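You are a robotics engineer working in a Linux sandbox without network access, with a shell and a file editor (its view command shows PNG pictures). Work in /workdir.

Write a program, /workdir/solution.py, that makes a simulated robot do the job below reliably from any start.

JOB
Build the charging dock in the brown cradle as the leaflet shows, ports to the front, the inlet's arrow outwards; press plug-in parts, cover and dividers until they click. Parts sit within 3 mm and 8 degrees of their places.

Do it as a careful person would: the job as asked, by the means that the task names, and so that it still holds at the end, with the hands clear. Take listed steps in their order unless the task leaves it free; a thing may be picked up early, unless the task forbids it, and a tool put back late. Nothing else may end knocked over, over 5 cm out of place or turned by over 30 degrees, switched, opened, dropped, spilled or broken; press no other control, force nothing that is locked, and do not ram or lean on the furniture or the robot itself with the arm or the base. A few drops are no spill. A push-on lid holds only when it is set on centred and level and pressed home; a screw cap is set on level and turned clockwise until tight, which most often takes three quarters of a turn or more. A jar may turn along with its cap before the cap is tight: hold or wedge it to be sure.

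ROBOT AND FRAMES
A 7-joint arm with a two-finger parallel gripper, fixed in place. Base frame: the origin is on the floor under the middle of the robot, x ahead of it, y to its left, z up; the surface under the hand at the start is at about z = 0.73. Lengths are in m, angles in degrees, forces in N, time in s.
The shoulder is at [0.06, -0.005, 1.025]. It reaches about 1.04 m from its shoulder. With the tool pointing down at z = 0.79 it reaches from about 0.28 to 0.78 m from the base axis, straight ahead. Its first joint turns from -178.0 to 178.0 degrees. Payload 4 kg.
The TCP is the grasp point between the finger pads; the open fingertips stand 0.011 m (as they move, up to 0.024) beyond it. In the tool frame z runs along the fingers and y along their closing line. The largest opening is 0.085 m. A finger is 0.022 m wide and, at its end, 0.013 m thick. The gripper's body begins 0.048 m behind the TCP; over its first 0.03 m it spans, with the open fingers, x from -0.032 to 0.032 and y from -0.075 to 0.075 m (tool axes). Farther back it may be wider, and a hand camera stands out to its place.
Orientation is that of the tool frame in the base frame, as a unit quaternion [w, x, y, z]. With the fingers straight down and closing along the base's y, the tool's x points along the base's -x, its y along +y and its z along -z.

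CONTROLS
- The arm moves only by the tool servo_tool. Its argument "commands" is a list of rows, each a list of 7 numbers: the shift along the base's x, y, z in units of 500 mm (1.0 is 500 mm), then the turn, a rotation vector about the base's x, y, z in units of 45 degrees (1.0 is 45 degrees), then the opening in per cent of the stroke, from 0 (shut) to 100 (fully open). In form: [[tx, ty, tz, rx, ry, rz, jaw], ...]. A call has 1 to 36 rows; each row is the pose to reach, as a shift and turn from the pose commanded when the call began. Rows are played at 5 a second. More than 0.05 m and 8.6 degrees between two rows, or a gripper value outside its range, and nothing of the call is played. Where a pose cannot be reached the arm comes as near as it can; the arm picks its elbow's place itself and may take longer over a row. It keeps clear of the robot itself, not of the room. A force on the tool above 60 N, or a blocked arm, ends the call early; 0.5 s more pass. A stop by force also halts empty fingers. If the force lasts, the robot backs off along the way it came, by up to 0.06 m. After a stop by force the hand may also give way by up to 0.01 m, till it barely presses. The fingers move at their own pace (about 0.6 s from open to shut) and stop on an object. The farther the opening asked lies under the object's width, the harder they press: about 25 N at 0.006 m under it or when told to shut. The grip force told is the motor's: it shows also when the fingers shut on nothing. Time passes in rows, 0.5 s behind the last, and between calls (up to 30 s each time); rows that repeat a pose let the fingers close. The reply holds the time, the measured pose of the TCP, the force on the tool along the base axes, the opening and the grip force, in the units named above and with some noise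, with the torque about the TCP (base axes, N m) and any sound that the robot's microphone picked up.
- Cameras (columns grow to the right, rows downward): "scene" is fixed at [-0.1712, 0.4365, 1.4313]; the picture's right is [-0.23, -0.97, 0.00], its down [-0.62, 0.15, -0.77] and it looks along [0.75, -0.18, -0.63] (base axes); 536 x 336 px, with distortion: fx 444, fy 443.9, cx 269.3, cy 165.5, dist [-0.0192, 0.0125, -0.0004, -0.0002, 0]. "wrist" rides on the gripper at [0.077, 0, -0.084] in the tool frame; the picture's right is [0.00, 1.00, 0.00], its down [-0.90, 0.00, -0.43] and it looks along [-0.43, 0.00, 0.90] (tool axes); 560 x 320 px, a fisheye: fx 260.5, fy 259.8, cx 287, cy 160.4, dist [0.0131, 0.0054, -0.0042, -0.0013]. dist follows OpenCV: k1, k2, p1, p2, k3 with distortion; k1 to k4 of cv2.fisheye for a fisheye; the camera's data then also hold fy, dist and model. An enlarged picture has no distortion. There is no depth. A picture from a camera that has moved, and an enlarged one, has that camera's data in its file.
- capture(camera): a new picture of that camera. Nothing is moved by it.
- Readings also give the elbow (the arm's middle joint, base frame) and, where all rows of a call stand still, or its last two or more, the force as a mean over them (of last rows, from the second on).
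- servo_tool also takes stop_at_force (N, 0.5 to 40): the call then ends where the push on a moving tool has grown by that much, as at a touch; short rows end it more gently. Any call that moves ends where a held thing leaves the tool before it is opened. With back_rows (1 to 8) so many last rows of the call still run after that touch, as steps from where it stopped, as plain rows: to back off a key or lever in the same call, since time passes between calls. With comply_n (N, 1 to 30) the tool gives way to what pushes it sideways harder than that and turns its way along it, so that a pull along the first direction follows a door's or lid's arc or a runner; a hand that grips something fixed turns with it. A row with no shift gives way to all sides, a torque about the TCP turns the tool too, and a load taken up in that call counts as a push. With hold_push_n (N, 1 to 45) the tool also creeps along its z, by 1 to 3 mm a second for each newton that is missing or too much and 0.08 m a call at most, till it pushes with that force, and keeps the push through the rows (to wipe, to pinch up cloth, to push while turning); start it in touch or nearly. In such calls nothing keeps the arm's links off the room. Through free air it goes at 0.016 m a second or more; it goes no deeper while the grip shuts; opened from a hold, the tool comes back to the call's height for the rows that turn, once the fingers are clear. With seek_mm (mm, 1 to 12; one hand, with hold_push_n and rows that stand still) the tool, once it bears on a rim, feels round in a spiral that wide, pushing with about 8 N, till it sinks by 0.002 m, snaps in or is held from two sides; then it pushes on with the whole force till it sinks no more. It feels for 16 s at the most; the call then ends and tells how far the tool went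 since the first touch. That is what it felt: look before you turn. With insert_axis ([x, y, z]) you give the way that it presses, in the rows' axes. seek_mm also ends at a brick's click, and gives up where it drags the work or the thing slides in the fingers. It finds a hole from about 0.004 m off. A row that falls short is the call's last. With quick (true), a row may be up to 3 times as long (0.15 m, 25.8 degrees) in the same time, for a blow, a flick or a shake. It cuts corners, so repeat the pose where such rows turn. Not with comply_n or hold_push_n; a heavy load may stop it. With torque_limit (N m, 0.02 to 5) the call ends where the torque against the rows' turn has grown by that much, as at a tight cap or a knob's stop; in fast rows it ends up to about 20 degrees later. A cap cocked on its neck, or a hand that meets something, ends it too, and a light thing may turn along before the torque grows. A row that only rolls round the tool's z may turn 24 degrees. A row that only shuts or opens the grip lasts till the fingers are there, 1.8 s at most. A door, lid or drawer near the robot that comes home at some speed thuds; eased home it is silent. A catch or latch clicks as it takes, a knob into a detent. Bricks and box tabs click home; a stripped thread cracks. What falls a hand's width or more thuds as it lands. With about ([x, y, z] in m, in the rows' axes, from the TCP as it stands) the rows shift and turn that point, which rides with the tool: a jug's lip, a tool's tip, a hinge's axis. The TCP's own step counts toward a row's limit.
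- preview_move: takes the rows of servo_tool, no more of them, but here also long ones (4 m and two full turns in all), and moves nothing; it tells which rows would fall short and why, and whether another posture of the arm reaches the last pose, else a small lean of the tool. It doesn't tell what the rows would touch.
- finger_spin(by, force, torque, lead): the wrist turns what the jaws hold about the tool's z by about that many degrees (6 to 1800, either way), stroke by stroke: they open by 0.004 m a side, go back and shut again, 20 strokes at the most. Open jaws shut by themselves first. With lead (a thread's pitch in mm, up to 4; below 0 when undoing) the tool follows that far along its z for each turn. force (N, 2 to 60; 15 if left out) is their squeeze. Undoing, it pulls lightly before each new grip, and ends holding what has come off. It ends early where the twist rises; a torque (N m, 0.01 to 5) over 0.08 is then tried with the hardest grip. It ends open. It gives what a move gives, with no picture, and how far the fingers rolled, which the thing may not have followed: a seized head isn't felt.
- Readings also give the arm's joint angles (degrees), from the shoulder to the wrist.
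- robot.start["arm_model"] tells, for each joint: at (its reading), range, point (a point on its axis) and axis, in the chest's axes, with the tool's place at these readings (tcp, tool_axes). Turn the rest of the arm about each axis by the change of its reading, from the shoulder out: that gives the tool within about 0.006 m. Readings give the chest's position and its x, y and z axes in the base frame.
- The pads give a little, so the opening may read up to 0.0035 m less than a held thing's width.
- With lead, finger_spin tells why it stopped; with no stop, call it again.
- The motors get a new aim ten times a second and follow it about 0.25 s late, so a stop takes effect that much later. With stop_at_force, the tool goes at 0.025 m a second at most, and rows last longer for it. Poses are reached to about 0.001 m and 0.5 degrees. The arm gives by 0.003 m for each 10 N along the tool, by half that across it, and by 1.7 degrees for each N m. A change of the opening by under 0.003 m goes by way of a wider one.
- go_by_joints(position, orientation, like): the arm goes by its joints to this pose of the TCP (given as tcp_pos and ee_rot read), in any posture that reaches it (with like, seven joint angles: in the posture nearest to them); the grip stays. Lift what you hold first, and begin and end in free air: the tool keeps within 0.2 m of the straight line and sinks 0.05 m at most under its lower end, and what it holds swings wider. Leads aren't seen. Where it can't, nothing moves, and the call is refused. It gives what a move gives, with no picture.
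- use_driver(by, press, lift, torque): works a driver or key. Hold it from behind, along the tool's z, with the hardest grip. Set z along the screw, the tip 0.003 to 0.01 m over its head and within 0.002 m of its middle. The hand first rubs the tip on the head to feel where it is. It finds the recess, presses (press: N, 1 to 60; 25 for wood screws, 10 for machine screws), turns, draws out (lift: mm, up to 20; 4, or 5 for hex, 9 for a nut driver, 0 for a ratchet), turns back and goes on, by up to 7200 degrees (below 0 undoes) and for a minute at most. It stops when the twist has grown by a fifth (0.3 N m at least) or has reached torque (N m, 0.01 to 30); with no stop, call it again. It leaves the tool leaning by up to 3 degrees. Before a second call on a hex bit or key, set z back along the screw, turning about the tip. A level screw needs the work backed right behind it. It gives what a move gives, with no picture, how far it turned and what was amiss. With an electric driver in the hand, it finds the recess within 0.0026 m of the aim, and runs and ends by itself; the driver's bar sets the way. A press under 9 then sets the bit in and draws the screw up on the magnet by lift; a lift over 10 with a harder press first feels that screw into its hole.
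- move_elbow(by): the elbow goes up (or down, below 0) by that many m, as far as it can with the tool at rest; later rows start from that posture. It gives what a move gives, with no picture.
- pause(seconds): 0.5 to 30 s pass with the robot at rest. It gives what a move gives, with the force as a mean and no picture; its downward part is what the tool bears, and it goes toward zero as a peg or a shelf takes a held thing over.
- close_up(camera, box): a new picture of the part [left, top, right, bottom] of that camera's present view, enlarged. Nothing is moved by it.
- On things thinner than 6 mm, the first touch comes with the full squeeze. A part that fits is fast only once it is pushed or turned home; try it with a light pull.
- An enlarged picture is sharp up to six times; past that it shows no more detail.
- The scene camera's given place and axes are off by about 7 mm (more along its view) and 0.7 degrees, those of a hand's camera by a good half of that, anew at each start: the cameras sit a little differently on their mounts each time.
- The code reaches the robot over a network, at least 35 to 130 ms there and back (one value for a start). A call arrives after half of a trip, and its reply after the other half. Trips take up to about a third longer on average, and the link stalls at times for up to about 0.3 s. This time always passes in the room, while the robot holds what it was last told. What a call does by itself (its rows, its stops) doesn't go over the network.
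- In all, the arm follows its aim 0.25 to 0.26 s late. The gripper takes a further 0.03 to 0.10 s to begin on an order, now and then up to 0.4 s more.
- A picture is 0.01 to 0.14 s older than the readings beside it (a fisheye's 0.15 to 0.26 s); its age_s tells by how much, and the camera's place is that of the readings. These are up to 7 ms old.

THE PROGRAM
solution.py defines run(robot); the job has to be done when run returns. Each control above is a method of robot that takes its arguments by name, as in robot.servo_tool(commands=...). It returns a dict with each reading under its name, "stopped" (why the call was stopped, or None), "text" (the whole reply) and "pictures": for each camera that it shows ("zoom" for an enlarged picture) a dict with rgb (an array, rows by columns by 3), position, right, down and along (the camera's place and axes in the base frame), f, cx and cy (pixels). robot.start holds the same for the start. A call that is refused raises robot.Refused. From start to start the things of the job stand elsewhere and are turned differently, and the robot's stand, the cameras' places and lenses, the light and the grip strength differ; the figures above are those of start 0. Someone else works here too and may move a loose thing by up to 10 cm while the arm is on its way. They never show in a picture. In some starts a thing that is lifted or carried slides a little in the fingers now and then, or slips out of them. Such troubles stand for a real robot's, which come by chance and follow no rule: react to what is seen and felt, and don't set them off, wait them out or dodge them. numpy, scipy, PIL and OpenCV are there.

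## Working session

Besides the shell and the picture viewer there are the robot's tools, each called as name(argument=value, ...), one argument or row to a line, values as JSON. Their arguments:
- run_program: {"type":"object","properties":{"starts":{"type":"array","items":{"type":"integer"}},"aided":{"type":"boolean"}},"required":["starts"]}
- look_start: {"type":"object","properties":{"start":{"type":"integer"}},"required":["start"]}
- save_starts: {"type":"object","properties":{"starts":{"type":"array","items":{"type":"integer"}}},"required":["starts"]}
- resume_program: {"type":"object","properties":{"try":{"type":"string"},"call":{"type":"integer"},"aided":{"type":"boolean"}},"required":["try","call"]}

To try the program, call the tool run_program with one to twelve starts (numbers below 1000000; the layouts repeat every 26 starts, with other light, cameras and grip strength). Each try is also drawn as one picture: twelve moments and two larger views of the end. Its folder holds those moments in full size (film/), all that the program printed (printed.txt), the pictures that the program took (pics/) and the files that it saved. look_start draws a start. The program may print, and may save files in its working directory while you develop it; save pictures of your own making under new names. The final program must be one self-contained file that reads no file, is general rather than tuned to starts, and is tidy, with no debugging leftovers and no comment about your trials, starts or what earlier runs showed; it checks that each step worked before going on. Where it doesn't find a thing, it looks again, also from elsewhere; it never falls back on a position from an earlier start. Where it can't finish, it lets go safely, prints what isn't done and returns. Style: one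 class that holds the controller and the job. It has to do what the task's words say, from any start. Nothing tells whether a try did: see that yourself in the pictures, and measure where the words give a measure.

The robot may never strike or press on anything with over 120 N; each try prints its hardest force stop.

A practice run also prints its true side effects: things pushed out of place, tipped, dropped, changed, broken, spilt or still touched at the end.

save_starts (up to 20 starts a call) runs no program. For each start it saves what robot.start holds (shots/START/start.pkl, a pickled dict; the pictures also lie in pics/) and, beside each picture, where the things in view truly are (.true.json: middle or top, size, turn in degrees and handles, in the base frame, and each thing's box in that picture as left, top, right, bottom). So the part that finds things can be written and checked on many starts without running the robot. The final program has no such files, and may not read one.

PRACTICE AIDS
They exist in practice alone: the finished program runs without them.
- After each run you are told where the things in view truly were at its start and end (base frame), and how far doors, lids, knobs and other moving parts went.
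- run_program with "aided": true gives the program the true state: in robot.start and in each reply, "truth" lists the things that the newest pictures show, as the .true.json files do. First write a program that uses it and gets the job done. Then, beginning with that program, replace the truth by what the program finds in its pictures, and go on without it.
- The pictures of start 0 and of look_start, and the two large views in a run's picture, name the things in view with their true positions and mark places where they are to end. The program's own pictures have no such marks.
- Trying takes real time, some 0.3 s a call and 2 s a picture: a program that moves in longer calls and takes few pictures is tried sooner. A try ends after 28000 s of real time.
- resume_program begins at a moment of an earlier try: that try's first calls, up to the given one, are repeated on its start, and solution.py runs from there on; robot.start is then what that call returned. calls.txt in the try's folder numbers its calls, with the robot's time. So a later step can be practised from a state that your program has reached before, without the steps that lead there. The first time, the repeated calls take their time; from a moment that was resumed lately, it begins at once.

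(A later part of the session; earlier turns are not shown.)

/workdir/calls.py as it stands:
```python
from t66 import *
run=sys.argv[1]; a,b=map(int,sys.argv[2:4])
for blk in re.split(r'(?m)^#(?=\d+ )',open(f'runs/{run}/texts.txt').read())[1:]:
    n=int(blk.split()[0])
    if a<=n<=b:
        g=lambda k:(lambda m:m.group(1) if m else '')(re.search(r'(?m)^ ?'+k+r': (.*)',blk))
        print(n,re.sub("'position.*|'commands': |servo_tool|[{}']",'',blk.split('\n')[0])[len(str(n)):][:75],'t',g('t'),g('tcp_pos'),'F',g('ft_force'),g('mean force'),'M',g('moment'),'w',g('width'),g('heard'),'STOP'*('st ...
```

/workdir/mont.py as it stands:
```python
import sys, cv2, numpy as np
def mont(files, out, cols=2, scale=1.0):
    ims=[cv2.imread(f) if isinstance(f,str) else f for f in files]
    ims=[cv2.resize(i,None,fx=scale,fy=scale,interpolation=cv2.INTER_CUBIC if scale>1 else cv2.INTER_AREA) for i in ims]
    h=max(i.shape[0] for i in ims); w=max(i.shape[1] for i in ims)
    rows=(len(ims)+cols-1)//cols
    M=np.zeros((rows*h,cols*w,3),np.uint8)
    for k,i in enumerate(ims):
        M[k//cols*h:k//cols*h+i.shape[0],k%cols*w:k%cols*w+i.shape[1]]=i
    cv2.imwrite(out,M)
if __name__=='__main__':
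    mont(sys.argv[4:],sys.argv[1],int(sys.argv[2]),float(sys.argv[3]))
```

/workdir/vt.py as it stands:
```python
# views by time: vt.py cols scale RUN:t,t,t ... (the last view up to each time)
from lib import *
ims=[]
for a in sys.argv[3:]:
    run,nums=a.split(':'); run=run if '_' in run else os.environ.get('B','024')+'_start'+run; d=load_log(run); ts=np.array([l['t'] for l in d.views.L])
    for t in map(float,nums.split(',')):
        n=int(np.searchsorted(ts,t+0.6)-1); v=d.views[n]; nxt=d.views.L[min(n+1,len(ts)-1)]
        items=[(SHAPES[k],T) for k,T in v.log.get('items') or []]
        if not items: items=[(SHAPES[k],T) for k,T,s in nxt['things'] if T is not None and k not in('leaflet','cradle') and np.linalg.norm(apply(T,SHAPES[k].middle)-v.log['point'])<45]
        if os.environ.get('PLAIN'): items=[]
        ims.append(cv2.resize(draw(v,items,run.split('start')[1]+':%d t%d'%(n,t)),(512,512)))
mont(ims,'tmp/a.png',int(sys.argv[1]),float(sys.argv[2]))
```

View /workdir/tmp/a.png

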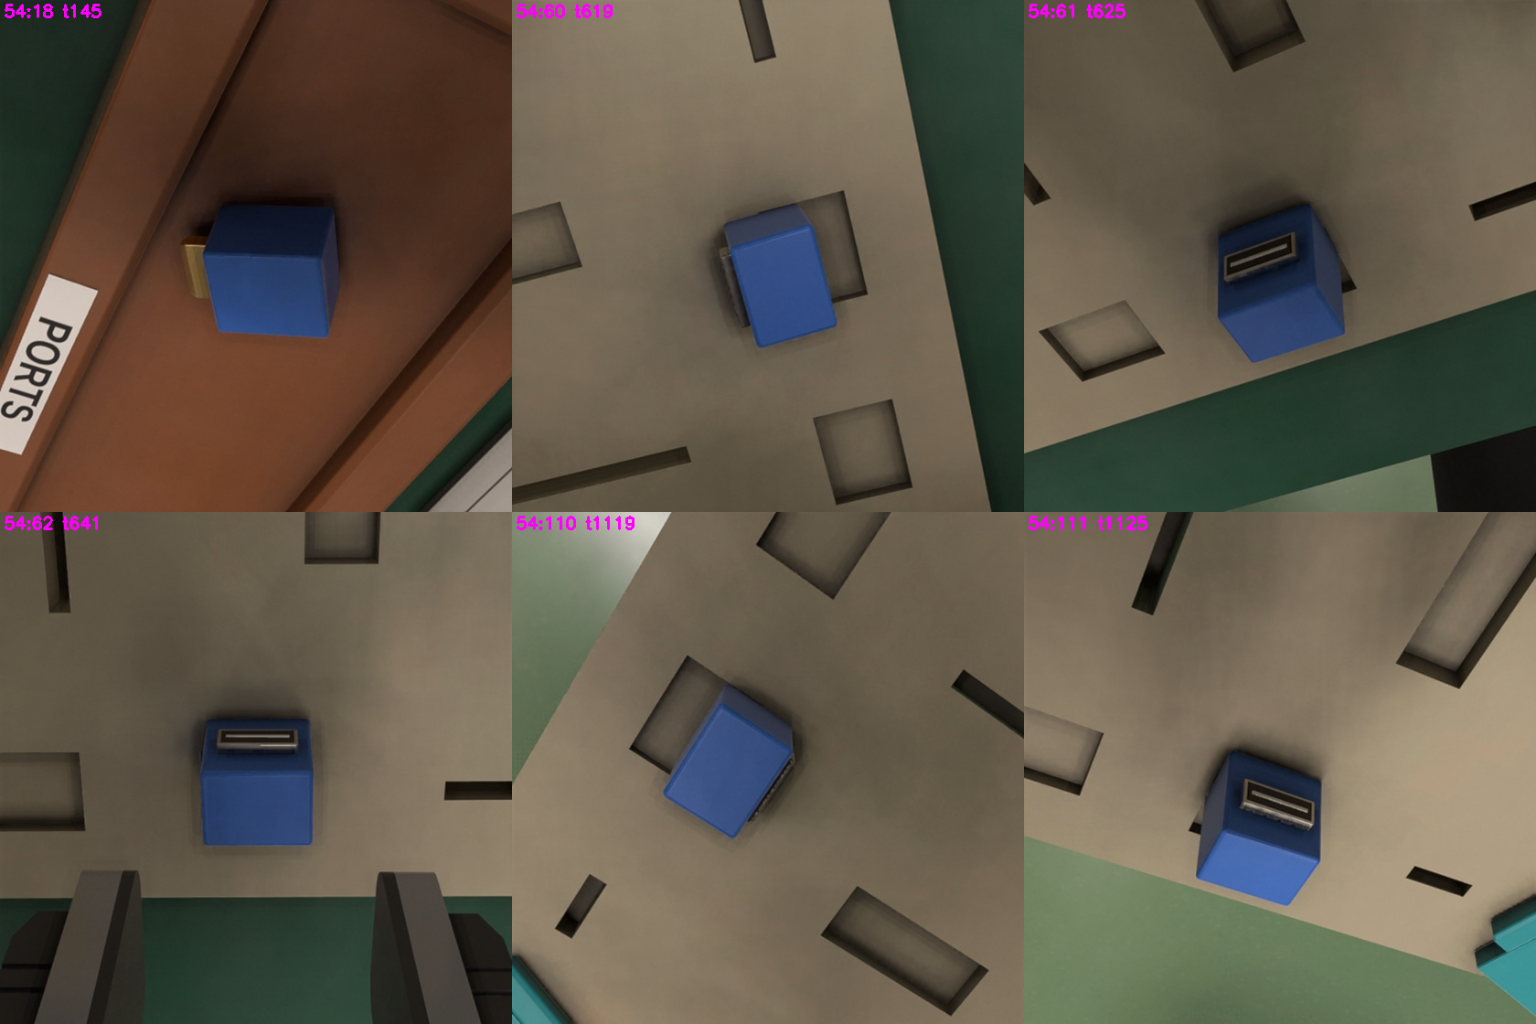

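```bash
cd /workdir; python3 calls.py 031_start62 338 362; B=031 python3 vt.py 4 0.75 62:576,593,604,611,626,634,659,693,1095,1110,1122,1188; for r in runs/*_start2 runs/*_start28; do echo $r; grep -a -i "stuck\|built\|Not fitted" $r/printed.txt | head -5; done
```

```text
338  close_up camera: wrist  t   F   M  w   
339   (1, [0.0, 0.0, 0.0, 0.0, 0.0, 0.0, 26.0])  t 608.5 [0.3641, 0.2995, 0.8331] F [0.6, 0.3, -0.2] [0.01, 0.11, 0.16] M [-0.01, -0.03, 0.02] w 0.0259  
340  go_by_joints  t 610.5 [0.3502, 0.3027, 0.8158] F [-0.1, -0.5, -0.3]  M [0.03, -0.02, 0.0] w 0.0259  
341  pause seconds: 0.5  t 611.5 [0.3501, 0.3025, 0.8155] F [-0.2, 0.8, 0.0] [0.0, -0.1, -0.24] M [0.03, 0.03, -0.01] w 0.0259  
342  close_up camera: wrist  t   F   M  w   
343   (3, [-0.0, 0.0, -18.0, 0.1, -0.2, 0.2, 26.0])  t 612.8 [0.35, 0.3015, 0.7981] F [0.5, -1.2, 1.1]  M [-0.03, 0.01, 0.01] w 0.0259  
344   (8, [-0.0, 0.0, -28.0, 0.0, 0.0, -0.0, 26.0]), stop_at_force: 5  t 614.7 [0.3503, 0.3032, 0.7806] F [0.3, 0.5, 0.0]  M [0.01, 0.03, 0.0] w 0.0259  STOP
345   (1, [0.0, 0.0, 0.0, 0.0, 0.0, 0.0, 26.0])  t 615.5 [0.3503, 0.3032, 0.7806] F [-0.1, 0.4, 0.8] [-0.22, -0.04, 0.56] M [-0.02, 0.02, 0.0] w 0.0259  
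346   (5, [0.0, -0.0, 28.0, 0.0, 0.0, 0.0, 26.0])  t 617.0 [0.3498, 0.3025, 0.8086] F [0.1, -0.1, -1.0]  M [0.0, 0.01, -0.01] w 0.0259  
347   (3, [0.0, 0.0, 18.0, 0.0, 0.0, 0.0, 26.0])  t 618.2 [0.3506, 0.3023, 0.826] F [0.0, -0.6, -0.2]  M [-0.01, 0.03, -0.03] w 0.0259  
348  pause seconds: 0.5  t 619.2 [0.3505, 0.3023, 0.8257] F [0.6, -0.4, 1.2] [0.21, 0.03, -0.05] M [0.0, 0.01, 0.0] w 0.0259  
349  go_by_joints  t 620.6 [0.3276, 0.2947, 0.8306] F [0.1, -0.3, 0.6]  M [0.0, -0.01, 0.03] w 0.0259  
350  pause seconds: 0.5  t 621.6 [0.3277, 0.2948, 0.8306] F [0.0, -0.6, 0.3] [0.08, 0.07, 0.08] M [0.01, -0.01, -0.01] w 0.0259  
351  close_up camera: wrist  t   F   M  w   
352  go_by_joints  t 624.6 [0.3593, 0.2924, 0.8336] F [0.5, 0.1, -0.3]  M [-0.01, 0.03, -0.03] w 0.0259  
353  pause seconds: 0.5  t 625.7 [0.359, 0.2929, 0.8336] F [-0.1, -0.2, -0.6] [0.01, -0.28, 0.04] M [0.01, -0.02, 0.0] w 0.0259  
354  close_up camera: wrist  t   F   M  w   
355   (1, [0.0, 0.0, 0.0, 0.0, 0.0, 0.0, 30.0])  t 630.9 [0.3587, 0.2931, 0.8337] F [0.6, 0.5, 0.0] [-0.17, -0.12, -0.06] M [0.02, -0.02, 0.0] w 0.0301  
356  go_by_joints  t 633.5 [0.3429, 0.3361, 0.8211] F [0.1, 0.6, -0.4]  M [0.02, 0.0, 0.0] w 0.0301  
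357  pause seconds: 0.5  t 634.5 [0.3428, 0.336, 0.8212] F [0.0, -0.5, 0.1] [-0.07, 0.18, 0.08] M [0.01, -0.02, 0.0] w 0.0301  
358  close_up camera: wrist  t   F   M  w   
359   (3, [-0.6, 0.1, -17.9, -0.2, -0.5, 0.0, 30.0])  t 635.8 [0.3421, 0.3358, 0.8032] F [0.5, 0.4, -0.3]  M [-0.01, -0.02, 0.03] w 0.0301  
360   (8, [-0.0, -0.0, -28.0, -0.0, -0.0, -0.0, 30.0]), stop_at_force: 5  t 638.1 [0.3427, 0.3363, 0.7776] F [0.5, 0.3, -0.3]  M [-0.02, 0.03, 0.01] w 0.0301  STOP
361   (1, [0.0, 0.0, 0.0, 0.0, 0.0, 0.0, 30.0])  t 638.8 [0.343, 0.3361, 0.7786] F [0.7, -0.2, -0.5] [0.1, 0.54, 0.15] M [0.0, -0.04, 0.01] w 0.0301  
362   (5, [0.0, 0.0, 28.0, 0.0, 0.0, 0.0, 30.0])  t 640.4 [0.3434, 0.3362, 0.807] F [-0.3, -0.2, -1.1]  M [0.0, -0.01, 0.03] w 0.0301  
runs/010_start2
runs/014_start2
Not fitted: blue, orange, blue, blue, orange, cover, divider, divider, divider, divider
runs/015_start2
runs/016_start2
runs/017_start2
runs/030_start28
Not fitted: orange, cover, divider, divider, divider, divider
```

View /workdir/tmp/a.png

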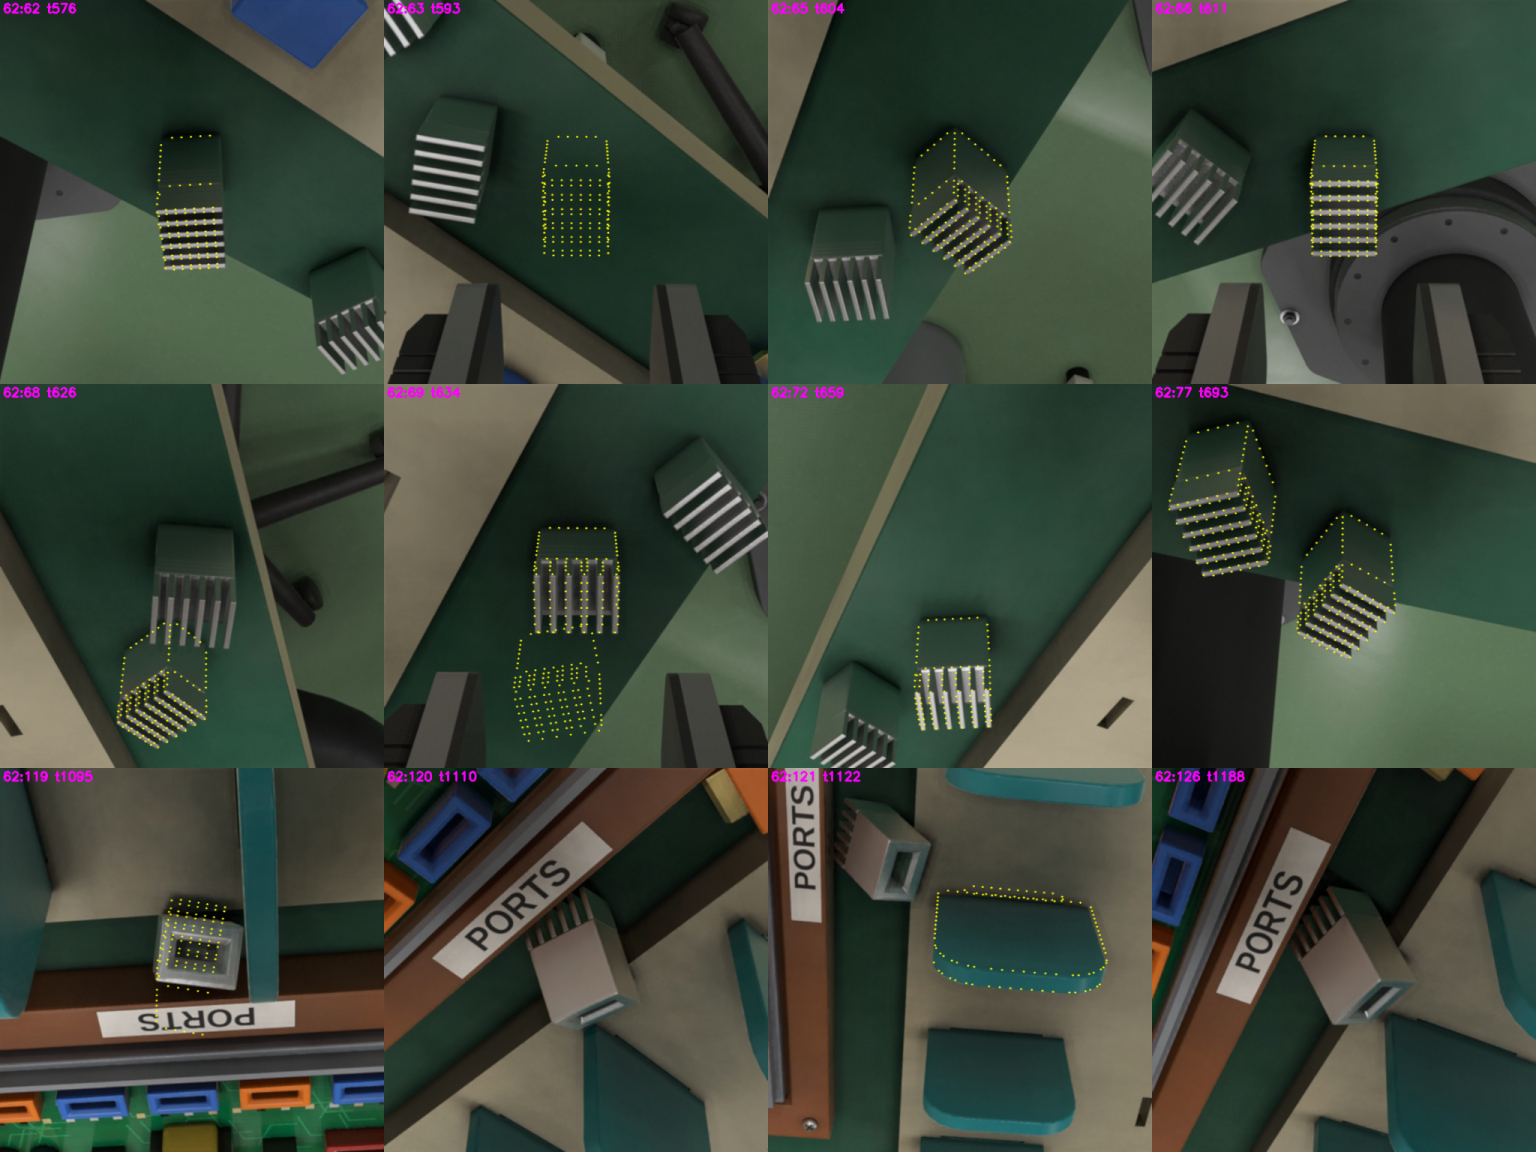

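```bash
cd /workdir; cat src/20_shapes.py src/25_models.py src/30_edges.py; cat t64.py
```

```text
# ---------------------------------------------------------------- shapes
# A shape is made of pieces, each with boxes, edges and spots.
# An edge is (start, end, normal of one face, normal of the other face, radius of its rounding).
# A spot is (point, normal, colour, weight); with a weight below 0 it must not have that colour.

def piece(boxes=NO_BOXES, edges=(), spots=()):
    return Record(boxes=boxes, edges=list(edges), spots=list(spots))


def block(x, y, length, width, z0, z1, radius=0.0, edges='all', solid=True):
    """An upright box, with 'all' its edges, those 'above' its foot, its 'top' ones or 'none'."""
    middle, size, E = np.array([x, y, (z0 + z1) / 2]), np.array([length, width, z1 - z0], float), np.eye(3)
    half, lines = size / 2 - radius, []
    for k, a, b in itertools.product(range(3), (-1, 1), (-1, 1)):
        first, second = a * E[(k + 1) % 3], b * E[(k + 2) % 3]
        if (first + second)[2] >= {'all': -1, 'above': 0, 'top': 1, 'none': 2}[edges]:
            at = middle + half * (first + second)
            lines.append((at - half * E[k], at + half * E[k], first, second, radius))
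    return piece(box(middle, size) if solid else NO_BOXES, lines)


def solid(x, y, z):
    return piece(span(x, y, z))


def figure(points, normal=(0, 0, 1)):
    """A closed line on a face."""
    points, normal = np.array(points, float), np.array(normal, float)
    return piece(edges=[(a, b, normal, normal, 0.0) for a, b in zip(points, np.roll(points, -1, 0))])


def rim(x, y, length, width, z):
    """The edge of a pocket or label on a level face."""
    return figure([(x + a * length / 2, y + b * width / 2, z) for a, b in ((-1, -1), (1, -1), (1, 1), (-1, 1))])


def paint(colour, xs, ys, zs, normal=(0, 0, 1), weight=1.0):
    """A grid of spots."""
    return piece(spots=[(p, normal, colour, weight) for p in itertools.product(*map(np.atleast_1d, (xs, ys, zs)))])


def coat(colour, length, width, z0, z1, inset=1.5, count=3):
    """Spots on all faces of an upright box."""
    ends, spots = np.array([(-length / 2, length / 2), (-width / 2, width / 2), (z0, z1)]), []
    for k, side in itertools.product(range(3), (0, 1)):
        grid = [[ends[i, side]] if i == k else np.linspace(*(ends[i] + (inset, -inset)), count) for i in range(3)]
        spots += paint(colour, *grid, normal=np.eye(3)[k] * (2 * side - 1)).spots
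    return piece(spots=spots)


def make_shape(spacing, *pieces, skin=None):
    """Boxes, spots, and points about every spacing mm along the edges; skin is the colour of the first piece."""
    rows = []
    for number, part in enumerate(pieces):
        for a, b, first, second, radius in part.edges:
            steps = length(b - a) / spacing
            count = max(1, int(round(min(steps, 4 * np.sqrt(steps)))))
            rows += [[*(a + (b - a) * (i + 1) / (count + 1)), *unit(b - a), *first, *second, radius, number]
                     for i in range(count)]
    rows, boxes = np.array(rows), np.vstack([p.boxes for p in pieces])
    spots, normals, colours, weights = map(np.array, zip(*itertools.chain(*(p.spots for p in pieces))))
    hull = corners(boxes).reshape(-1, 3)
    low, high = hull.min(0), hull.max(0)
    return Record(points=rows[:, :3], along=rows[:, 3:6], faces=rows[:, 6:12].reshape(-1, 2, 3), radius=rows[:, 12],
                  spots=spots.astype(float), normals=normals.astype(float), colours=colours, weights=weights,
                  boxes=boxes, hull=hull, middle=(low + high) / 2, size=high - low, skin=skin,
                  body=np.nonzero(rows[:, 13] == 0)[0])


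# ---------------------------------------------------------------- the things on the bench
# Each has its origin in the middle of its foot, x to the right and y to the back as it sits in the dock.

SIDES = (-1, 1)
FRONT, BACK, DOWN = (0, -1, 0), (0, 1, 0), (0, 0, -1)
PORT_COLOURS = ('blue', 'orange', 'blue', 'blue', 'orange')
PORT_XS = (-50, -25, 0, 25, 50)
SLOT_XS = (-66, -22, 22, 66)
TRAY_SLOTS = [(-143.5, 17.1, 4.2)] + [(41 * i, 13.2, 3.6) for i in (-0.5, 0.5, 1.5, 2.5, 3.5)]


def port_shape(colour, wide, high):
    """A module with its blade below and its connector in front."""
    mouth = [(a * wide / 2, -9, 18.4 + b * high / 2) for a, b in ((-1, -1), (1, -1), (1, 1), (-1, 1))]
    return make_shape(2.5, block(0, 0, 18, 14, 6, 26, 0.8), block(0, 0, 12, 2.4, 0, 6, 0.2), figure(mouth, FRONT),
                      solid((-wide / 2, wide / 2), (-9, -7), (18.4 - high / 2, 18.4 + high / 2)),
                      coat(colour, 18, 14, 6, 26, count=2), paint(colour, (-3, 0, 3), 7, 18.4, BACK, 2),
                      paint(colour, (-3, 0, 3), -9, 18.4, FRONT, -2),
                      *[paint('gold', (-3, 3), 1.2 * s, 2.5, (0, s, 0), 0.5) for s in SIDES],
                      *[paint(colour, (-3, 3), 1.2 * s, 2.5, (0, s, 0), -0.5) for s in SIDES],
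                      paint(colour, (-3, 0, 3), 0, 0, DOWN, -2), paint('rough', (-4, 0, 4), (-1, 1), 26, weight=-1.5),
                      paint('rough', (-3, 3), 7, (16, 20), BACK, -1), skin=colour)


def divider_shape():
    """A plate with round upper corners and a tab below."""
    arc = [(11 + 12 * np.cos(a), 42 + 12 * np.sin(a)) for a in np.radians(np.linspace(0, 90, 5))]
    line, plate = [(23, 6), *arc, *[(-y, z) for y, z in arc[::-1]], (-23, 6)], solid((-2.5, 2.5), (-17, 17), (6, 54))
    for a, b in zip(line, line[1:] + line[:1]):
        out = unit(np.array([0, b[1] - a[1], a[0] - b[0]]))
        plate.edges += [(np.array([2.5 * s, *a]), np.array([2.5 * s, *b]), np.array([s, 0.0, 0]), out, 0.0) for s in SIDES]
        if min(a[1], b[1]) > 30:
            plate.spots.append(((0, *np.mean([a, b], 0)), out, 'teal', 1.0))
    faces = [part for s in SIDES for part in (paint('teal', 2.5 * s, (-19, 0, 19), (10, 28, 46), (s, 0, 0), 0.5),
                                              paint('teal', 2.5 * s, (-10, 10), 3, (s, 0, 0), 0.5),
                                              paint('teal', 0, (-20, 20), 1, (s, 0, 0), -1))]
    return make_shape(3, plate, solid((-2.5, 2.5), (-23, 23), (6, 47)), block(0, 0, 4.5, 30, 0, 6), *faces, skin='teal')


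SLOPE = pose((0, 0, 3.4), turn(0, 60))
SHEET = apply(SLOPE, [(-210, 2, 0), (210, 2, 0), (210, 297, 0), (-210, 297, 0)])

SHAPES = dict(
    leaflet=make_shape(
        8, figure(SHEET, SLOPE[:3, 2]), piece(placed(span((-210, 210), (0, 297), (-250, 0)), SLOPE)),
        *[paint('white', (-203, 203), s / 2, 3.4 + 0.866 * s, SLOPE[:3, 2]) for s in (8, 40, 80, 120)],
        paint('green', (-222, 222), (0, 20), 0), paint('green', (-200, -160, 160, 200), -8, 0)),
    cradle=make_shape(
        6, block(0, 0, 222, 90, 0, 16, 0.3, 'top', False), rim(0, 0, 189.6, 59.6, 14), rim(0, -39, 50.2, 9.2, 16),
        solid((-111, 111), (-45, 45), (0, 8)), *[solid((-111, 111), (29.8 * s, 45 * s), (8, 16)) for s in SIDES],
        *[solid((94.8 * s, 111 * s), (-30, 30), (8, 16)) for s in SIDES],
        paint('brown', np.linspace(-106, 106, 11), 39, 16), paint('brown', (-106, -80, -50, 50, 80, 106), -39, 16),
        paint('brown', (-106, 106), (-20, 0, 20), 16), paint('brown', (-70, -25, 25, 70), 0, 8),
        paint('brown', (-22, 0, 22), -39, 16, weight=-1)),
    tray=make_shape(
        6, block(0, 0, 345, 110, 0, 14, 0, 'top'), rim(-140.7, 24, 19.6, 25.6, 14),
        rim(-46.9, 24, 12, 31.5, 14), *[rim(x, -33, 19.6, 15.7, 14) for x in (-102.5, -61.5)],
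        *[rim(x, -33, length, width, 14) for x, length, width in TRAY_SLOTS],
        paint('beige', np.linspace(-167, 167, 9), (-50, -12, 50), 14),
        paint('beige', np.linspace(-160, 160, 5), (-63, 63), 14, weight=-0.5),
        paint('beige', (-181, 181), (-40, 0, 40), 14, weight=-1)),
    case=make_shape(
        4, block(0, 0, 188, 58, 0, 11, 0.8, 'top', False), block(0, 0, 183.2, 53.4, 11, 17.5, 0, 'top', False),
        rim(5, 0, 131, 47.2, 16.3), rim(-65.5, 0, 3.6, 47.2, 16.3), rim(-79.5, 0, 19.5, 25, 16.3),
        rim(83.2, 0, 11.6, 30.9, 16.3), solid((-94, 94), (-29, 29), (0, 4)),
        *[solid((-94, 94), (23.6 * s, 29 * s), (0, 11)) for s in SIDES],
        *[solid((-91.6, 91.6), (23.6 * s, 26.7 * s), (11, 17.5)) for s in SIDES],
        *[solid(x, (-24, 24), (0, 17.5)) for x in ((-91.6, -89.3), (-69.7, -67.3), (-63.7, -60.5), (70.5, 77.4), (89, 91.6))],
        *[solid(x, (y * s, 24 * s), (0, 17.5)) for s in SIDES for x, y in (((-90, -69), 12.5), ((77, 90), 15.5))],
        paint('grey', np.linspace(-50, 60, 6), (-12, 12), 7), paint('grey', (-88, -76, 74, 88), (-22, 22), 17.5),
        paint('grey', np.linspace(-60, 60, 5), (-26, 26), 17.5),
        *[paint('steel', np.linspace(-85, 85, 7), 29 * s, 5.5, (0, s, 0), 0.7) for s in SIDES]),
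    board=make_shape(
        3, block(0, 0, 130, 46, 0, 1.6, 0, 'top'), *[block(x, -15.5, 19, 9, 1.6, 9, 0.4, 'above') for x in PORT_XS],
        *[rim(x, -15.5, 12.8, 3.3, 7.9) for x in PORT_XS], block(-50.8, 12.6, 23, 10, 1.6, 9.3, 0.4, 'above'),
        block(0, 11, 16, 20.5, 1.6, 17.6, 1.5, 'above'), block(0, 11, 23.7, 14, 1.6, 16.3, 0.3, 'above'),
        *[block(26 * s, 12.5, 10, 4, 1.6, 13.6, 0.5, 'above') for s in SIDES], solid((40, 63), (7, 19), (1.6, 15)),
        *[paint(c, (x - 7, x + 7), (-19, -12), 9) for x, c in zip(PORT_XS, PORT_COLOURS)],
        paint('red', (-59, -43), (9, 16), 9.3), paint('yellow', (-4, 4), (5, 11, 17), 17.6)),
    cover=make_shape(
        4, block(0, 0, 188, 58, 0, 36, 0, 'above'), *[rim(x, 0, 5.75, 30.75, 35.2) for x in SLOT_XS],
        paint('white', (-89, -78, -44, 0, 44, 78, 89), (-24, 0, 24), 36), paint('white', SLOT_XS, (-8, 8), 36, weight=-1),
        *[paint('pale', (-88, -72, 72, 88), 29 * s, (5, 31), (0, s, 0), 0.7) for s in SIDES],
        paint('recess', np.add(PORT_XS, 5), -29, 17.5, FRONT, 3), paint('recess', np.subtract(PORT_XS, 5), 29, 17.5, BACK, -3)),
    blue=port_shape('blue', 13.2, 5.5),
    orange=port_shape('orange', 8.5, 3.2),
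    fuse=make_shape(2.5, block(0, 0, 22, 11, 6, 25, 0.8), block(0, 0, 16, 3, 0, 6, 0.2), coat('red', 22, 11, 6, 25, count=2),
                    *[paint('red', (-4, 4), 1.5 * s, 2.5, (0, s, 0), -1) for s in SIDES],
                    paint('red', (-4, 0, 4), 0, 0, DOWN, -2), skin='red'),
    sink=make_shape(
        2.5, block(0, 0, 18, 14, 0, 18, 0.3, solid=False), solid((-9, 9), (-7, 7), (0, 26)),
        *[block(3.36 * i - 8.4, 0, 1.2, 14, 18, 26, 0, 'above', False) for i in range(6)],
        paint('fins', (-6, -2, 2, 6), (-4, 0, 4), 26), *[paint('fins', (-5, 0, 5), 7 * s, 23, (0, s, 0), 0.5) for s in SIDES]),
    inlet=make_shape(
        2.5, block(0, 0, 18.6, 24, 0, 25.6, 0.5), figure([(-6.4, 0, 25.6), (4.1, 5.5, 25.6), (4.1, -5.5, 25.6)]),
        coat('dark', 18.6, 24, 0, 25.6, count=2), paint('mark', -3, (-4, 4), 25.6, weight=-2),
        paint('mark', 2.6, (-3, 0, 3), 25.6, weight=2), paint('mark', (-3, -0.5), 0, 25.6, weight=2),
        paint('mark', (-2, 0, 2), (-1, 1), 0, DOWN, -2), paint('slate', 0, (-9, 9), 0, DOWN), skin='dark'),
    fan=make_shape(2.5, block(0, 0, 10, 30, 0, 30, 0.5), coat('dark', 10, 30, 0, 30, count=2),
                   paint('slate', (-2, 2), (-6, 0, 6), 30), skin='dark'),
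    wall=make_shape(3, block(0, 0, 3, 46, 0, 33.5, 0.3), coat('yellow', 3, 46, 8, 33.5), skin='yellow'),
    divider=divider_shape())

LARGE = ('tray', 'case', 'cover', 'board')
BLADED = ('blue', 'orange', 'fuse')
PLATES = ('wall', 'divider')

# What gives each kind away: a colour, at about this height and over about this size.
SIGNS_OF = dict(tray=('beige', 14, 80), cover=('white', 36, 50), case=('grey', 8, 50), board=('yellow', 17, 14), blue=('blue', 17, 16),
                orange=('orange', 20, 16), fuse=('red', 20, 14), inlet=('dark', 24, 20), fan=('slate', 30, 13),
                sink=('fins', 27, 14), wall=('yellow', 14, 35), divider=('teal', 18, 45))


def seat(kind, host, x, y, z, depth, clicks=False, yaw=0):
    """A place for a part in its host's frame; the part slides in over this depth."""
    return Record(kind=kind, host=host, pose=flat(x, y, z, yaw), depth=depth, clicks=clicks)


STEPS = [seat('case', 'cradle', 0, 0, 8, 8), seat('board', 'case', 5, 0, 7.2, 10.3),
         seat('fan', 'case', 83.2, 0, 4, 13.5), seat('wall', 'case', -65.5, 0, 3.6, 13.9), seat('inlet', 'case', -79.5, 0, 4, 13.5),
         *[seat('sink', 'board', x, 12.5, 1.9, 11.7, True) for x in (-26, 26)], seat('fuse', 'board', -50.8, 12.6, 3.3, 6, True),
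         *[seat(colour, 'board', x, -15.5, 3, 6, True) for colour, x in zip(PORT_COLOURS, PORT_XS)],
         seat('cover', 'case', 0, 0, 11, 6.5, True), *[seat('divider', 'cover', x, 0, 30, 6, True) for x in SLOT_XS]]
STANDS = [seat('wall', 'tray', -94, 24, 5, 9), *[seat('divider', 'tray', 47 * i, 24, 8, 6) for i in range(4)],
          seat('fuse', 'tray', TRAY_SLOTS[0][0], -33, 8, 6), *[seat(kind, 'tray', -94, 24, 8, 6, yaw=90) for kind in BLADED],
          *[seat(colour, 'tray', x, -33, 8, 6) for colour in ('blue', 'orange') for x, _, _ in TRAY_SLOTS]]
COUNTS = dict(cover=1, case=1, board=1, blue=3, orange=2, fuse=1, inlet=1, fan=1, sink=2, wall=1, divider=4)
EITHER_WAY = ('fan', 'wall', 'sink', 'fuse', 'divider')
TELLING_AXES = dict(cover=1, blue=1, orange=1, inlet=2)

# The workplace, seen from the cradle: the table, the room's wall and the chargers under test.
TABLE = span((-700, 900), (-260, 330), (-40, 0))
FURNITURE = np.vstack([span((-700, 900), (270, 400), (0, 900)), span((345, 900), (90, 320), (0, 110)),
                       span((360, 900), (-40, 90), (0, 30))])
TABLE_HEIGHT = 730.0
WORK_AREA = ((-390, 365), (-248, 215))
STATIONS = ((0, -10, 0), (-270, 70, 0), (-260, -130, 0), (-20, -150, 0), (240, -140, 0), (230, 20, 0))
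BY_CRADLE = dict(cradle=np.eye(4), tray=flat(-110, -125), leaflet=flat(0, 61.3))
BENCH = make_shape(
    20, block(0, 0, 222, 90, 0, 16, 0, 'top'), block(-110, -125, 345, 110, 0, 14, 0, 'top'),
    paint('brown', np.linspace(-100, 100, 7), (-30, 0, 34), 14, weight=2),
    paint('beige', np.linspace(-270, 50, 8), (-168, -140), 14),
    paint('green', np.linspace(-270, 100, 8), -208, 0), paint('green', (135, 200), (-40, 20), 0),
    *[paint('white', np.linspace(-190, 190, 6), 60 + s / 2, 0.866 * s, (0, -0.866, 0.5)) for s in (30, 150, 260)])


# ---------------------------------------------------------------- fitting shapes to pictures

def make_view(rgb, camera, f, cx, cy, distance, hand=NO_BOXES):
    """A pinhole picture of things at about this distance; hand holds boxes in the camera's frame that block it."""
    view = Record(rgb=rgb, camera=np.eye(4), f=f, middle=np.array([cx, cy]), size=np.array(rgb.shape[1::-1]),
                  distance=distance, covered=np.zeros(rgb.shape[:2], np.uint8), layers={})
    view = masked(view, hand)
    view.camera = camera
    return view


def masked(view, boxes):
    """A copy of a view in which what some boxes cover does not count."""
    covered = view.covered.copy()
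    for pixels, depth in zip(*project(view, corners(boxes))):
        if depth.max() > 1:
            cv2.fillConvexPoly(covered, cv2.convexHull(pixels.astype(np.int32)), 255)
    return Record(**{**vars(view), 'covered': covered})


def blurred(view, grade=0):
    if grade not in view.layers:
        view.layers[grade] = cv2.GaussianBlur(view.rgb.astype(np.float32), (0, 0), (0.8, 1.5, 3.0)[grade])
    return view.layers[grade]


def in_turn(views):
    """The views one by one; where they are many, each drops its maps after its turn."""
    for view in views:
        yield view
        if len(views) > 6:
            view.layers.clear()


def project(view, points):
    """Pixels and depths of points."""
    local = view.camera[:3, :3].T @ points.reshape(-1, 3).T - (view.camera[:3, 3] @ view.camera[:3, :3])[:, None]
    pixels = local[:2] * (view.f / np.maximum(local[2], 1.0)) + view.middle[:, None]
    return pixels.T.reshape(*points.shape[:-1], 2), local[2].reshape(points.shape[:-1])


def sample(image, pixels):
    """Values of an image at pixels of any shape."""
    count = pixels.size // 2
    at = np.zeros((count // 256 + 1, 256, 2), np.float32)
    at.reshape(-1, 2)[:count] = pixels.reshape(-1, 2)
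    values = cv2.remap(image, at, None, cv2.INTER_LINEAR, borderMode=cv2.BORDER_REPLICATE)
    return values.reshape((-1,) + image.shape[2:])[:count].reshape(pixels.shape[:-1] + image.shape[2:])


def open_to(view, points):
    """Pixels of points, and which of them the picture holds clear of its border and of the hand."""
    pixels, depth = project(view, points)
    x, y = pixels[..., 0], pixels[..., 1]
    inside = (x > 3) & (y > 3) & (x < view.size[0] - 4) & (y < view.size[1] - 4) & (depth > 20)
    return pixels, inside & (sample(view.covered, pixels) == 0)


def outline(shape, T, view, screens=NO_BOXES):
    """The points of a shape's edges that a view shows, with the edges' normals in the picture."""
    R, eye = T[:3, :3], view.camera[:3, 3]
    points, along = apply(T, shape.points), shape.along @ R.T
    first, second = shape.faces[:, 0] @ R.T, shape.faces[:, 1] @ R.T
    rays = unit(points - eye)
    facing = -np.stack([dot(first, rays), dot(second, rays)])
    crease = facing.min(0) > 0
    side = unit(np.cross(along, rays))
    side *= np.sign(dot(side, first + second))[:, None]
    points = points + shape.radius[:, None] * np.where(crease[:, None], unit(first + second), side)
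    pixels, depth = project(view, points)
    keep = (facing.max(0) > 0.02) & ~(crease & (facing.min(0) < 0.1)) & open_to(view, points)[1]
    index = np.nonzero(keep & (np.abs(dot(along, rays)) < 0.97))[0]
    screens = np.vstack([grown(placed(shape.boxes, T), -0.45), screens])
    on_face = dot(first, second)[:, None]
    index = index[~hidden((points + 1.5 * on_face * first)[index], eye, screens)]
    tangent = unit(project(view, points[index] + 0.1 * along[index])[0] - pixels[index])
    return Record(index=index, points=points[index], pixels=pixels[index], depth=depth[index], tangent=tangent,
                  normal=tangent[:, ::-1] * (-1, 1), crease=crease[index])


def match_edges(shape, T, view, screens, reach):
    """For each outline point, the way (mm) to the picture's edge within reach and how that edge moves with it."""
    seen = outline(shape, T, view, screens)
    if not len(seen.index):
        return None
    scale = view.f / seen.depth
    step = np.maximum(reach * scale / 7, 0.45)
    image = blurred(view, int(np.searchsorted((1.3, 2.6), step.mean())))
    offsets = np.arange(-9, 10) * step[:, None]
    line = seen.pixels[:, None] + offsets[..., None] * seen.normal[:, None]
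    spread = (np.maximum(step, 1.5)[:, None] * seen.tangent)[:, None]
    profile = sample(image, np.stack([line - spread, line, line + spread])).mean(0)
    slope = length(profile[:, 2:] - profile[:, :-2])
    strength = slope / (length(profile[:, 1:-1]) + 60) / np.minimum(step, 1.0)[:, None]
    peak = (slope[:, 1:-1] >= slope[:, :-2]) & (slope[:, 1:-1] > slope[:, 2:])
    merit = peak * np.sqrt(np.minimum(strength[:, 1:-1], 0.25)) * np.exp(-0.5 * (np.arange(-7, 8) / 5.5) ** 2)
    rows, best = np.arange(len(merit)), merit.argmax(1) + 1
    before, at, after = (slope[rows, best + k] for k in (-1, 0, 1))
    fine = np.clip(0.5 * (before - after) / np.minimum(before - 2 * at + after, -1e-6), -0.5, 0.5)
    seen.miss = (best - 8 + fine) * step / scale
    seen.weight = np.clip((strength[rows, best] - 0.015) / 0.05, 0, 1) * (merit.max(1) > 0)
    seen.grain = 1 / scale
    slant = dot(seen.normal, seen.pixels - view.middle) / view.f
    seen.pull = np.column_stack([seen.normal, -slant]) @ view.camera[:3, :3].T
    return seen


def twist_rows(seen, about):
    """How the misses change with a shift (mm) and a turn (degrees) about a point."""
    return np.hstack([seen.pull, np.radians(np.cross(seen.points - about, seen.pull))])


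def robust_solve(found, stiffness, off, reach):
    """The change that best makes up for the misses, where springs of this stiffness are stretched by off already."""
    change = np.zeros(len(off))
    for slack in (3, 1.5, 1):
        H, g = stiffness.copy(), -stiffness @ off
        for seen, J in found:
            width = np.maximum(0.45 * reach * slack, 0.9 * seen.grain)
            w = seen.weight / (1 + ((seen.miss - J @ change) / width) ** 2) ** 2 / (0.2 ** 2 + seen.grain ** 2)
            H += J.T @ (J * w[:, None])
            g += J.T @ (w * seen.miss)
        change = np.linalg.solve(H, g)
    return change


def fit(shape, T, views, screens=NO_BOXES, reaches=(3, 2, 1.2, 0.7), prior=None):
    """Moves a shape till its edges lie on those of the views.

    prior is (pose, axes, six standard deviations along and about these axes).
    """
    anchor, axes, spread = prior or (T, np.eye(3), (3, 3, 3, 8, 8, 8))
    frame = np.kron(np.eye(2), axes)
    stiffness = frame @ np.diag(1 / np.square(np.array(spread, float))) @ frame.T
    for reach in reaches:
        about = apply(T, shape.middle)
        found = [(s, twist_rows(s, about)) for s in (match_edges(shape, T, v, screens, reach) for v in in_turn(views)) if s]
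        off = np.concatenate([about - apply(anchor, shape.middle), rotation_vector(T[:3, :3] @ anchor[:3, :3].T)])
        twist = robust_solve(found, stiffness, off, reach)
        T = pose(about + twist[:3], rotation(twist[3:])) @ pose(-about) @ T
    return T


def support(shape, T, views, screens=NO_BOXES):
    """The share of a shape's visible edges that the views bear out."""
    found = [s for s in (match_edges(shape, T, v, screens, 0.8) for v in in_turn(views)) if s]
    hits = sum((s.weight * np.exp(-0.5 * s.miss ** 2 / (0.3 ** 2 + (0.6 * s.grain) ** 2))).sum() for s in found)
    return hits / (sum(len(s.miss) for s in found) + 6)


def calibrate(things, views, mount, reaches):
    """Fits the camera's mount, the table's height and the poses of level things to views from several sides."""
    size = 7 + 3 * len(things)
    stiffness = np.diag(1 / np.square([5, 5, 5, 0.6, 0.6, 0.6, 0.05] + [20] * (size - 7)))
    total = np.zeros(size)
    for reach in reaches:
        found = []
        for view, i, thing in ((view, *numbered) for view in in_turn(views) for numbered in enumerate(things)):
            screens = np.vstack([placed(t.shape.boxes, t.pose) for t in things if t is not thing])
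            seen = match_edges(thing.shape, thing.pose, view, screens, reach)
            if seen:
                J = np.zeros((len(seen.miss), size))
                J[:, :6] = -twist_rows(seen, view.camera[:3, 3]) @ np.kron(np.eye(2), view.camera[:3, :3])
                J[:, [7 + 3 * i, 8 + 3 * i, 6, 9 + 3 * i]] = twist_rows(seen, thing.pose[:3, 3])[:, [0, 1, 2, 5]]
                found.append((seen, J))
        change = robust_solve(found, stiffness, total, reach)
        total += change
        mount = mount @ pose(change[:3], rotation(change[3:6]))
        for view in views:
            view.camera = view.tool @ mount
        for thing, (x, y, yaw) in zip(things, change[7:].reshape(-1, 3)):
            thing.pose = pose(thing.pose[:3, 3] + (x, y, change[6]), turn(2, yaw) @ thing.pose[:3, :3])
    return mount
from t40 import *
run='030_start31'
def dbg(n0,n1,ns,pts):
    b,l=state(run,ns); d=load_log(run,l['mount']); views=d.views[n0:n1]; Bi=inverse(b.bench); shape=SHAPES['sink']
    for t in b.loose('sink'): t.pose=None
    scr=b.obstacles()[1:]; ims=[]
    for p in pts:
        seed=apply(b.bench,(*p,27)); near=cropped(views,seed,30+1.7*26)
        starts = np.array([flat(*seed[:2], b.bench[2,3], yaw) @ resting(shape, R) for R in FACES_DOWN for yaw in range(0, 360, 30)])
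        first = starts[np.argsort(-likeness(shape, starts, near, 3))[:8]]
        lk=likeness(shape, climb(shape, first, near, (4, 2), 1), near, 1)[0]
        s,T=match_small(shape,starts,near,scr,lambda T:1)
        print(p,len(near),'like %.2f'%lk,'%.2f'%s,apply(Bi@T,shape.middle).round(),T[2,:3],[('%.2f/%.2f'%(support(shape,T,[v],scr),agreement(shape,T,[v],scr))) for v in near])
        for v in (near+near+near)[:3]:
            im=cv2.resize(np.ascontiguousarray(v.rgb[:,:,::-1]),None,fx=3,fy=3,interpolation=cv2.INTER_CUBIC)
            for q in outline(shape,T,v).pixels: cv2.circle(im,tuple(int(round((c*3+1)*16)) for c in q),12,(0,255,255),-1,cv2.LINE_AA,4)
            ims.append(cv2.resize(im,(300,300)))
    return ims
ims=dbg(82,94,93,[(-288,142),(363,-143)])+dbg(0,13,25,[(-165,-218),(-297,-8)])+dbg(13,25,25,[(-255,55),(-303,-5)])
mont(ims,'tmp/a.png',6,0.8)
```

```bash
cd /workdir; cat lib.py; cat t53.py; tail -30 runs/031_start62/printed.txt | cut -c1-200
```

```text
import pickle,json,glob,time,sys,os
open('/workdir/tmp/all.py','w').write(''.join(open(_f).read() for _f in sorted(glob.glob('/workdir/src/*.py'))))
exec(compile(open('/workdir/tmp/all.py').read(),'/workdir/tmp/all.py','exec'))
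def trace(*a): print(*a)
def differ(A, B, frame=None, at=(0, 0, 0)):
    R = (A if frame is None else frame)[:3, :3]
    d = R.T @ (apply(B, at) - apply(A, at)); r = R.T @ rotation_vector(B[:3, :3] @ A[:3, :3].T)
    return '(%.1f %.1f %.1f | %.1f %.1f %.1f)' % (*d, *r)
from mont import mont
np.set_printoptions(suppress=True,linewidth=170,precision=2)
def true_cradle(s):
    w=[x for x in json.load(open(f'/workdir/shots/{s%26}/pics/000_scene.true.json'))['things'] if x['name']=='insulating wall'][0]
    return flat(w['centre'][0]*1000,w['centre'][1]*1000,730,w['yaw'])@flat(204.35,100.9)
class _Lazy:
    def __init__(s,L,mount): s.L=L; s.mount=mount
    def __len__(s): return len(s.L)
    def __getitem__(s,i):
        if isinstance(i,slice): return [s[k] for k in range(len(s.L))[i]]
        l=s.L[i]; rgb=cv2.imdecode(l['png'],1); v=make_view(rgb,l['tool']@(l['mount'] if s.mount is None else s.mount),l['f'],*l['middle'],l['distance'],l['hand'])
        v.rgb=rgb; v.tool=l['tool']; v.log=l; v.number=i; return v
def load_log(run,mount=None):
    d=pickle.load(open(f'/workdir/runs/{run}/log.pkl','rb')); d['views']=_Lazy(d['views'],mount); return Record(**d)
def draw(v,items=(),text=None,mask=False):
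    im=v.rgb[:,:,::-1].copy()
    if mask: im[v.covered>0,2]=150
    for sh,T in items:
        for p in outline(sh,T,v).pixels: cv2.circle(im,tuple(int(round(c*16)) for c in p),14,(0,255,255),-1,cv2.LINE_AA,4)
    if text: cv2.putText(im,str(text),(4,18),0,0.6,(255,0,255),2)
    return im

def restore(state,s=0):
    st=pickle.load(open(f'/workdir/shots/0/start.pkl','rb')); b=DockBuilder(Record(start=st)); d=pickle.loads(state)
    vars(b).update(d); b.things=[Record(**dict({"laid":False,"last":None,"searches":0,"rakes":0,**t},shape=SHAPES[t['kind']],seat=t['seat'] and STEPS[t['seat']-1])) for t in d['things']]
    b.held=None if d['held'] is None else b.things[d['held']]
    return b

def yaw_of(T): return np.degrees(np.arctan2(T[1, 0], T[0, 0]))
# finder test on moments after drops: t53.py [case numbers]
from lib import *
CASES=[('024_start9',(99,100,101),'divider'),('024_start4',(74,75,76),'divider'),('024_start4',(97,98,99),'divider'),('024_start4',(118,119,120,121),'divider'),
 ('024_start4',(66,67),'divider'),('023_start11',(203,204,205),'divider'),('023_start13',(163,164,165),'divider'),('023_start13',(188,189,190),'divider'),
 ('024_start16',(28,29),'case'),('024_start16',(31,32,33),'case'),('024_start10',(142,143),'cover'),('024_start10',(145,146,147),'cover'),('024_start10',(64,65),'cover'),('024_start4',(55,56),'cover'),
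 ('024_start17',(74,75),'orange'),('024_start17',(69,70),'orange'),('024_start4',(33,34),'wall'),('024_start4',(38,39),'wall'),('024_start9',(59,60),'board'),('024_start16',(168,169),'fan'),
 ('024_start14',(79,80,81),'blue'),('024_start14',(56,57,58),'fuse'),('024_start15',(112,113,114),'cover'),('023_start4',(125,126,127),'orange')]
def setup(k):
    run,nums,kind=CASES[k]; d=load_log(run); views=[d.views[n] for n in nums]; l=views[-1].log; b=restore(l['state'],int(run.split('start')[1])); b.mirages={}
    ts=b.loose(kind); lost=[t for t in ts if t.pose is None]
    th=lost[0] if lost else min(ts,key=lambda t:length(apply(t.pose,t.shape.middle)-l['point']))
    th.pose=None; reach=130+th.shape.size.max()/2 if l['size']>300 else l['size']/3
    return b,th,views,level_grid(flat(*l['point'][:2],b.bench[2,3]),*[(-reach,reach)]*2,0,3 if l['size']>300 else 2)
if __name__=='__main__':
    ims=[]
    for k in map(int,sys.argv[1:]) if sys.argv[1:] else range(len(CASES)):
        b,th,views,area=setup(k); t0=time.time(); f=b.seek(th.kind,1,views,area,th,guesses=[flat(*area.reshape(-1,3).mean(0)[:2],b.bench[2,3]+12)] if th.kind in LARGE else ()); Bi=inverse(b.bench)
        print(k,CASES[k][0][2:],th.kind,*['%.2f %s z-axis %s'%(s,apply(Bi@T,th.shape.middle).round(),(Bi@T)[:3,2]) for s,T in f],'%.1fs'%(time.time()-t0),flush=True)
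        for v in views[:2] if len(views)<3 else views[1:3]:
            if f:
                c=cropped([v],apply(f[0][1],th.shape.middle),45+1.3*th.shape.size.max()); v=c[0] if c else v
            ims.append(cv2.resize(draw(v,[(th.shape,T) for s,T in f],'%d %.2f'%(k,f[0][0] if f else 0)),(256,256)))
    mont(ims,'tmp/a.png',6,1)
Not fitted: sink, fuse, blue, orange, blue, blue, orange, cover, divider, divider, divider, divider
```

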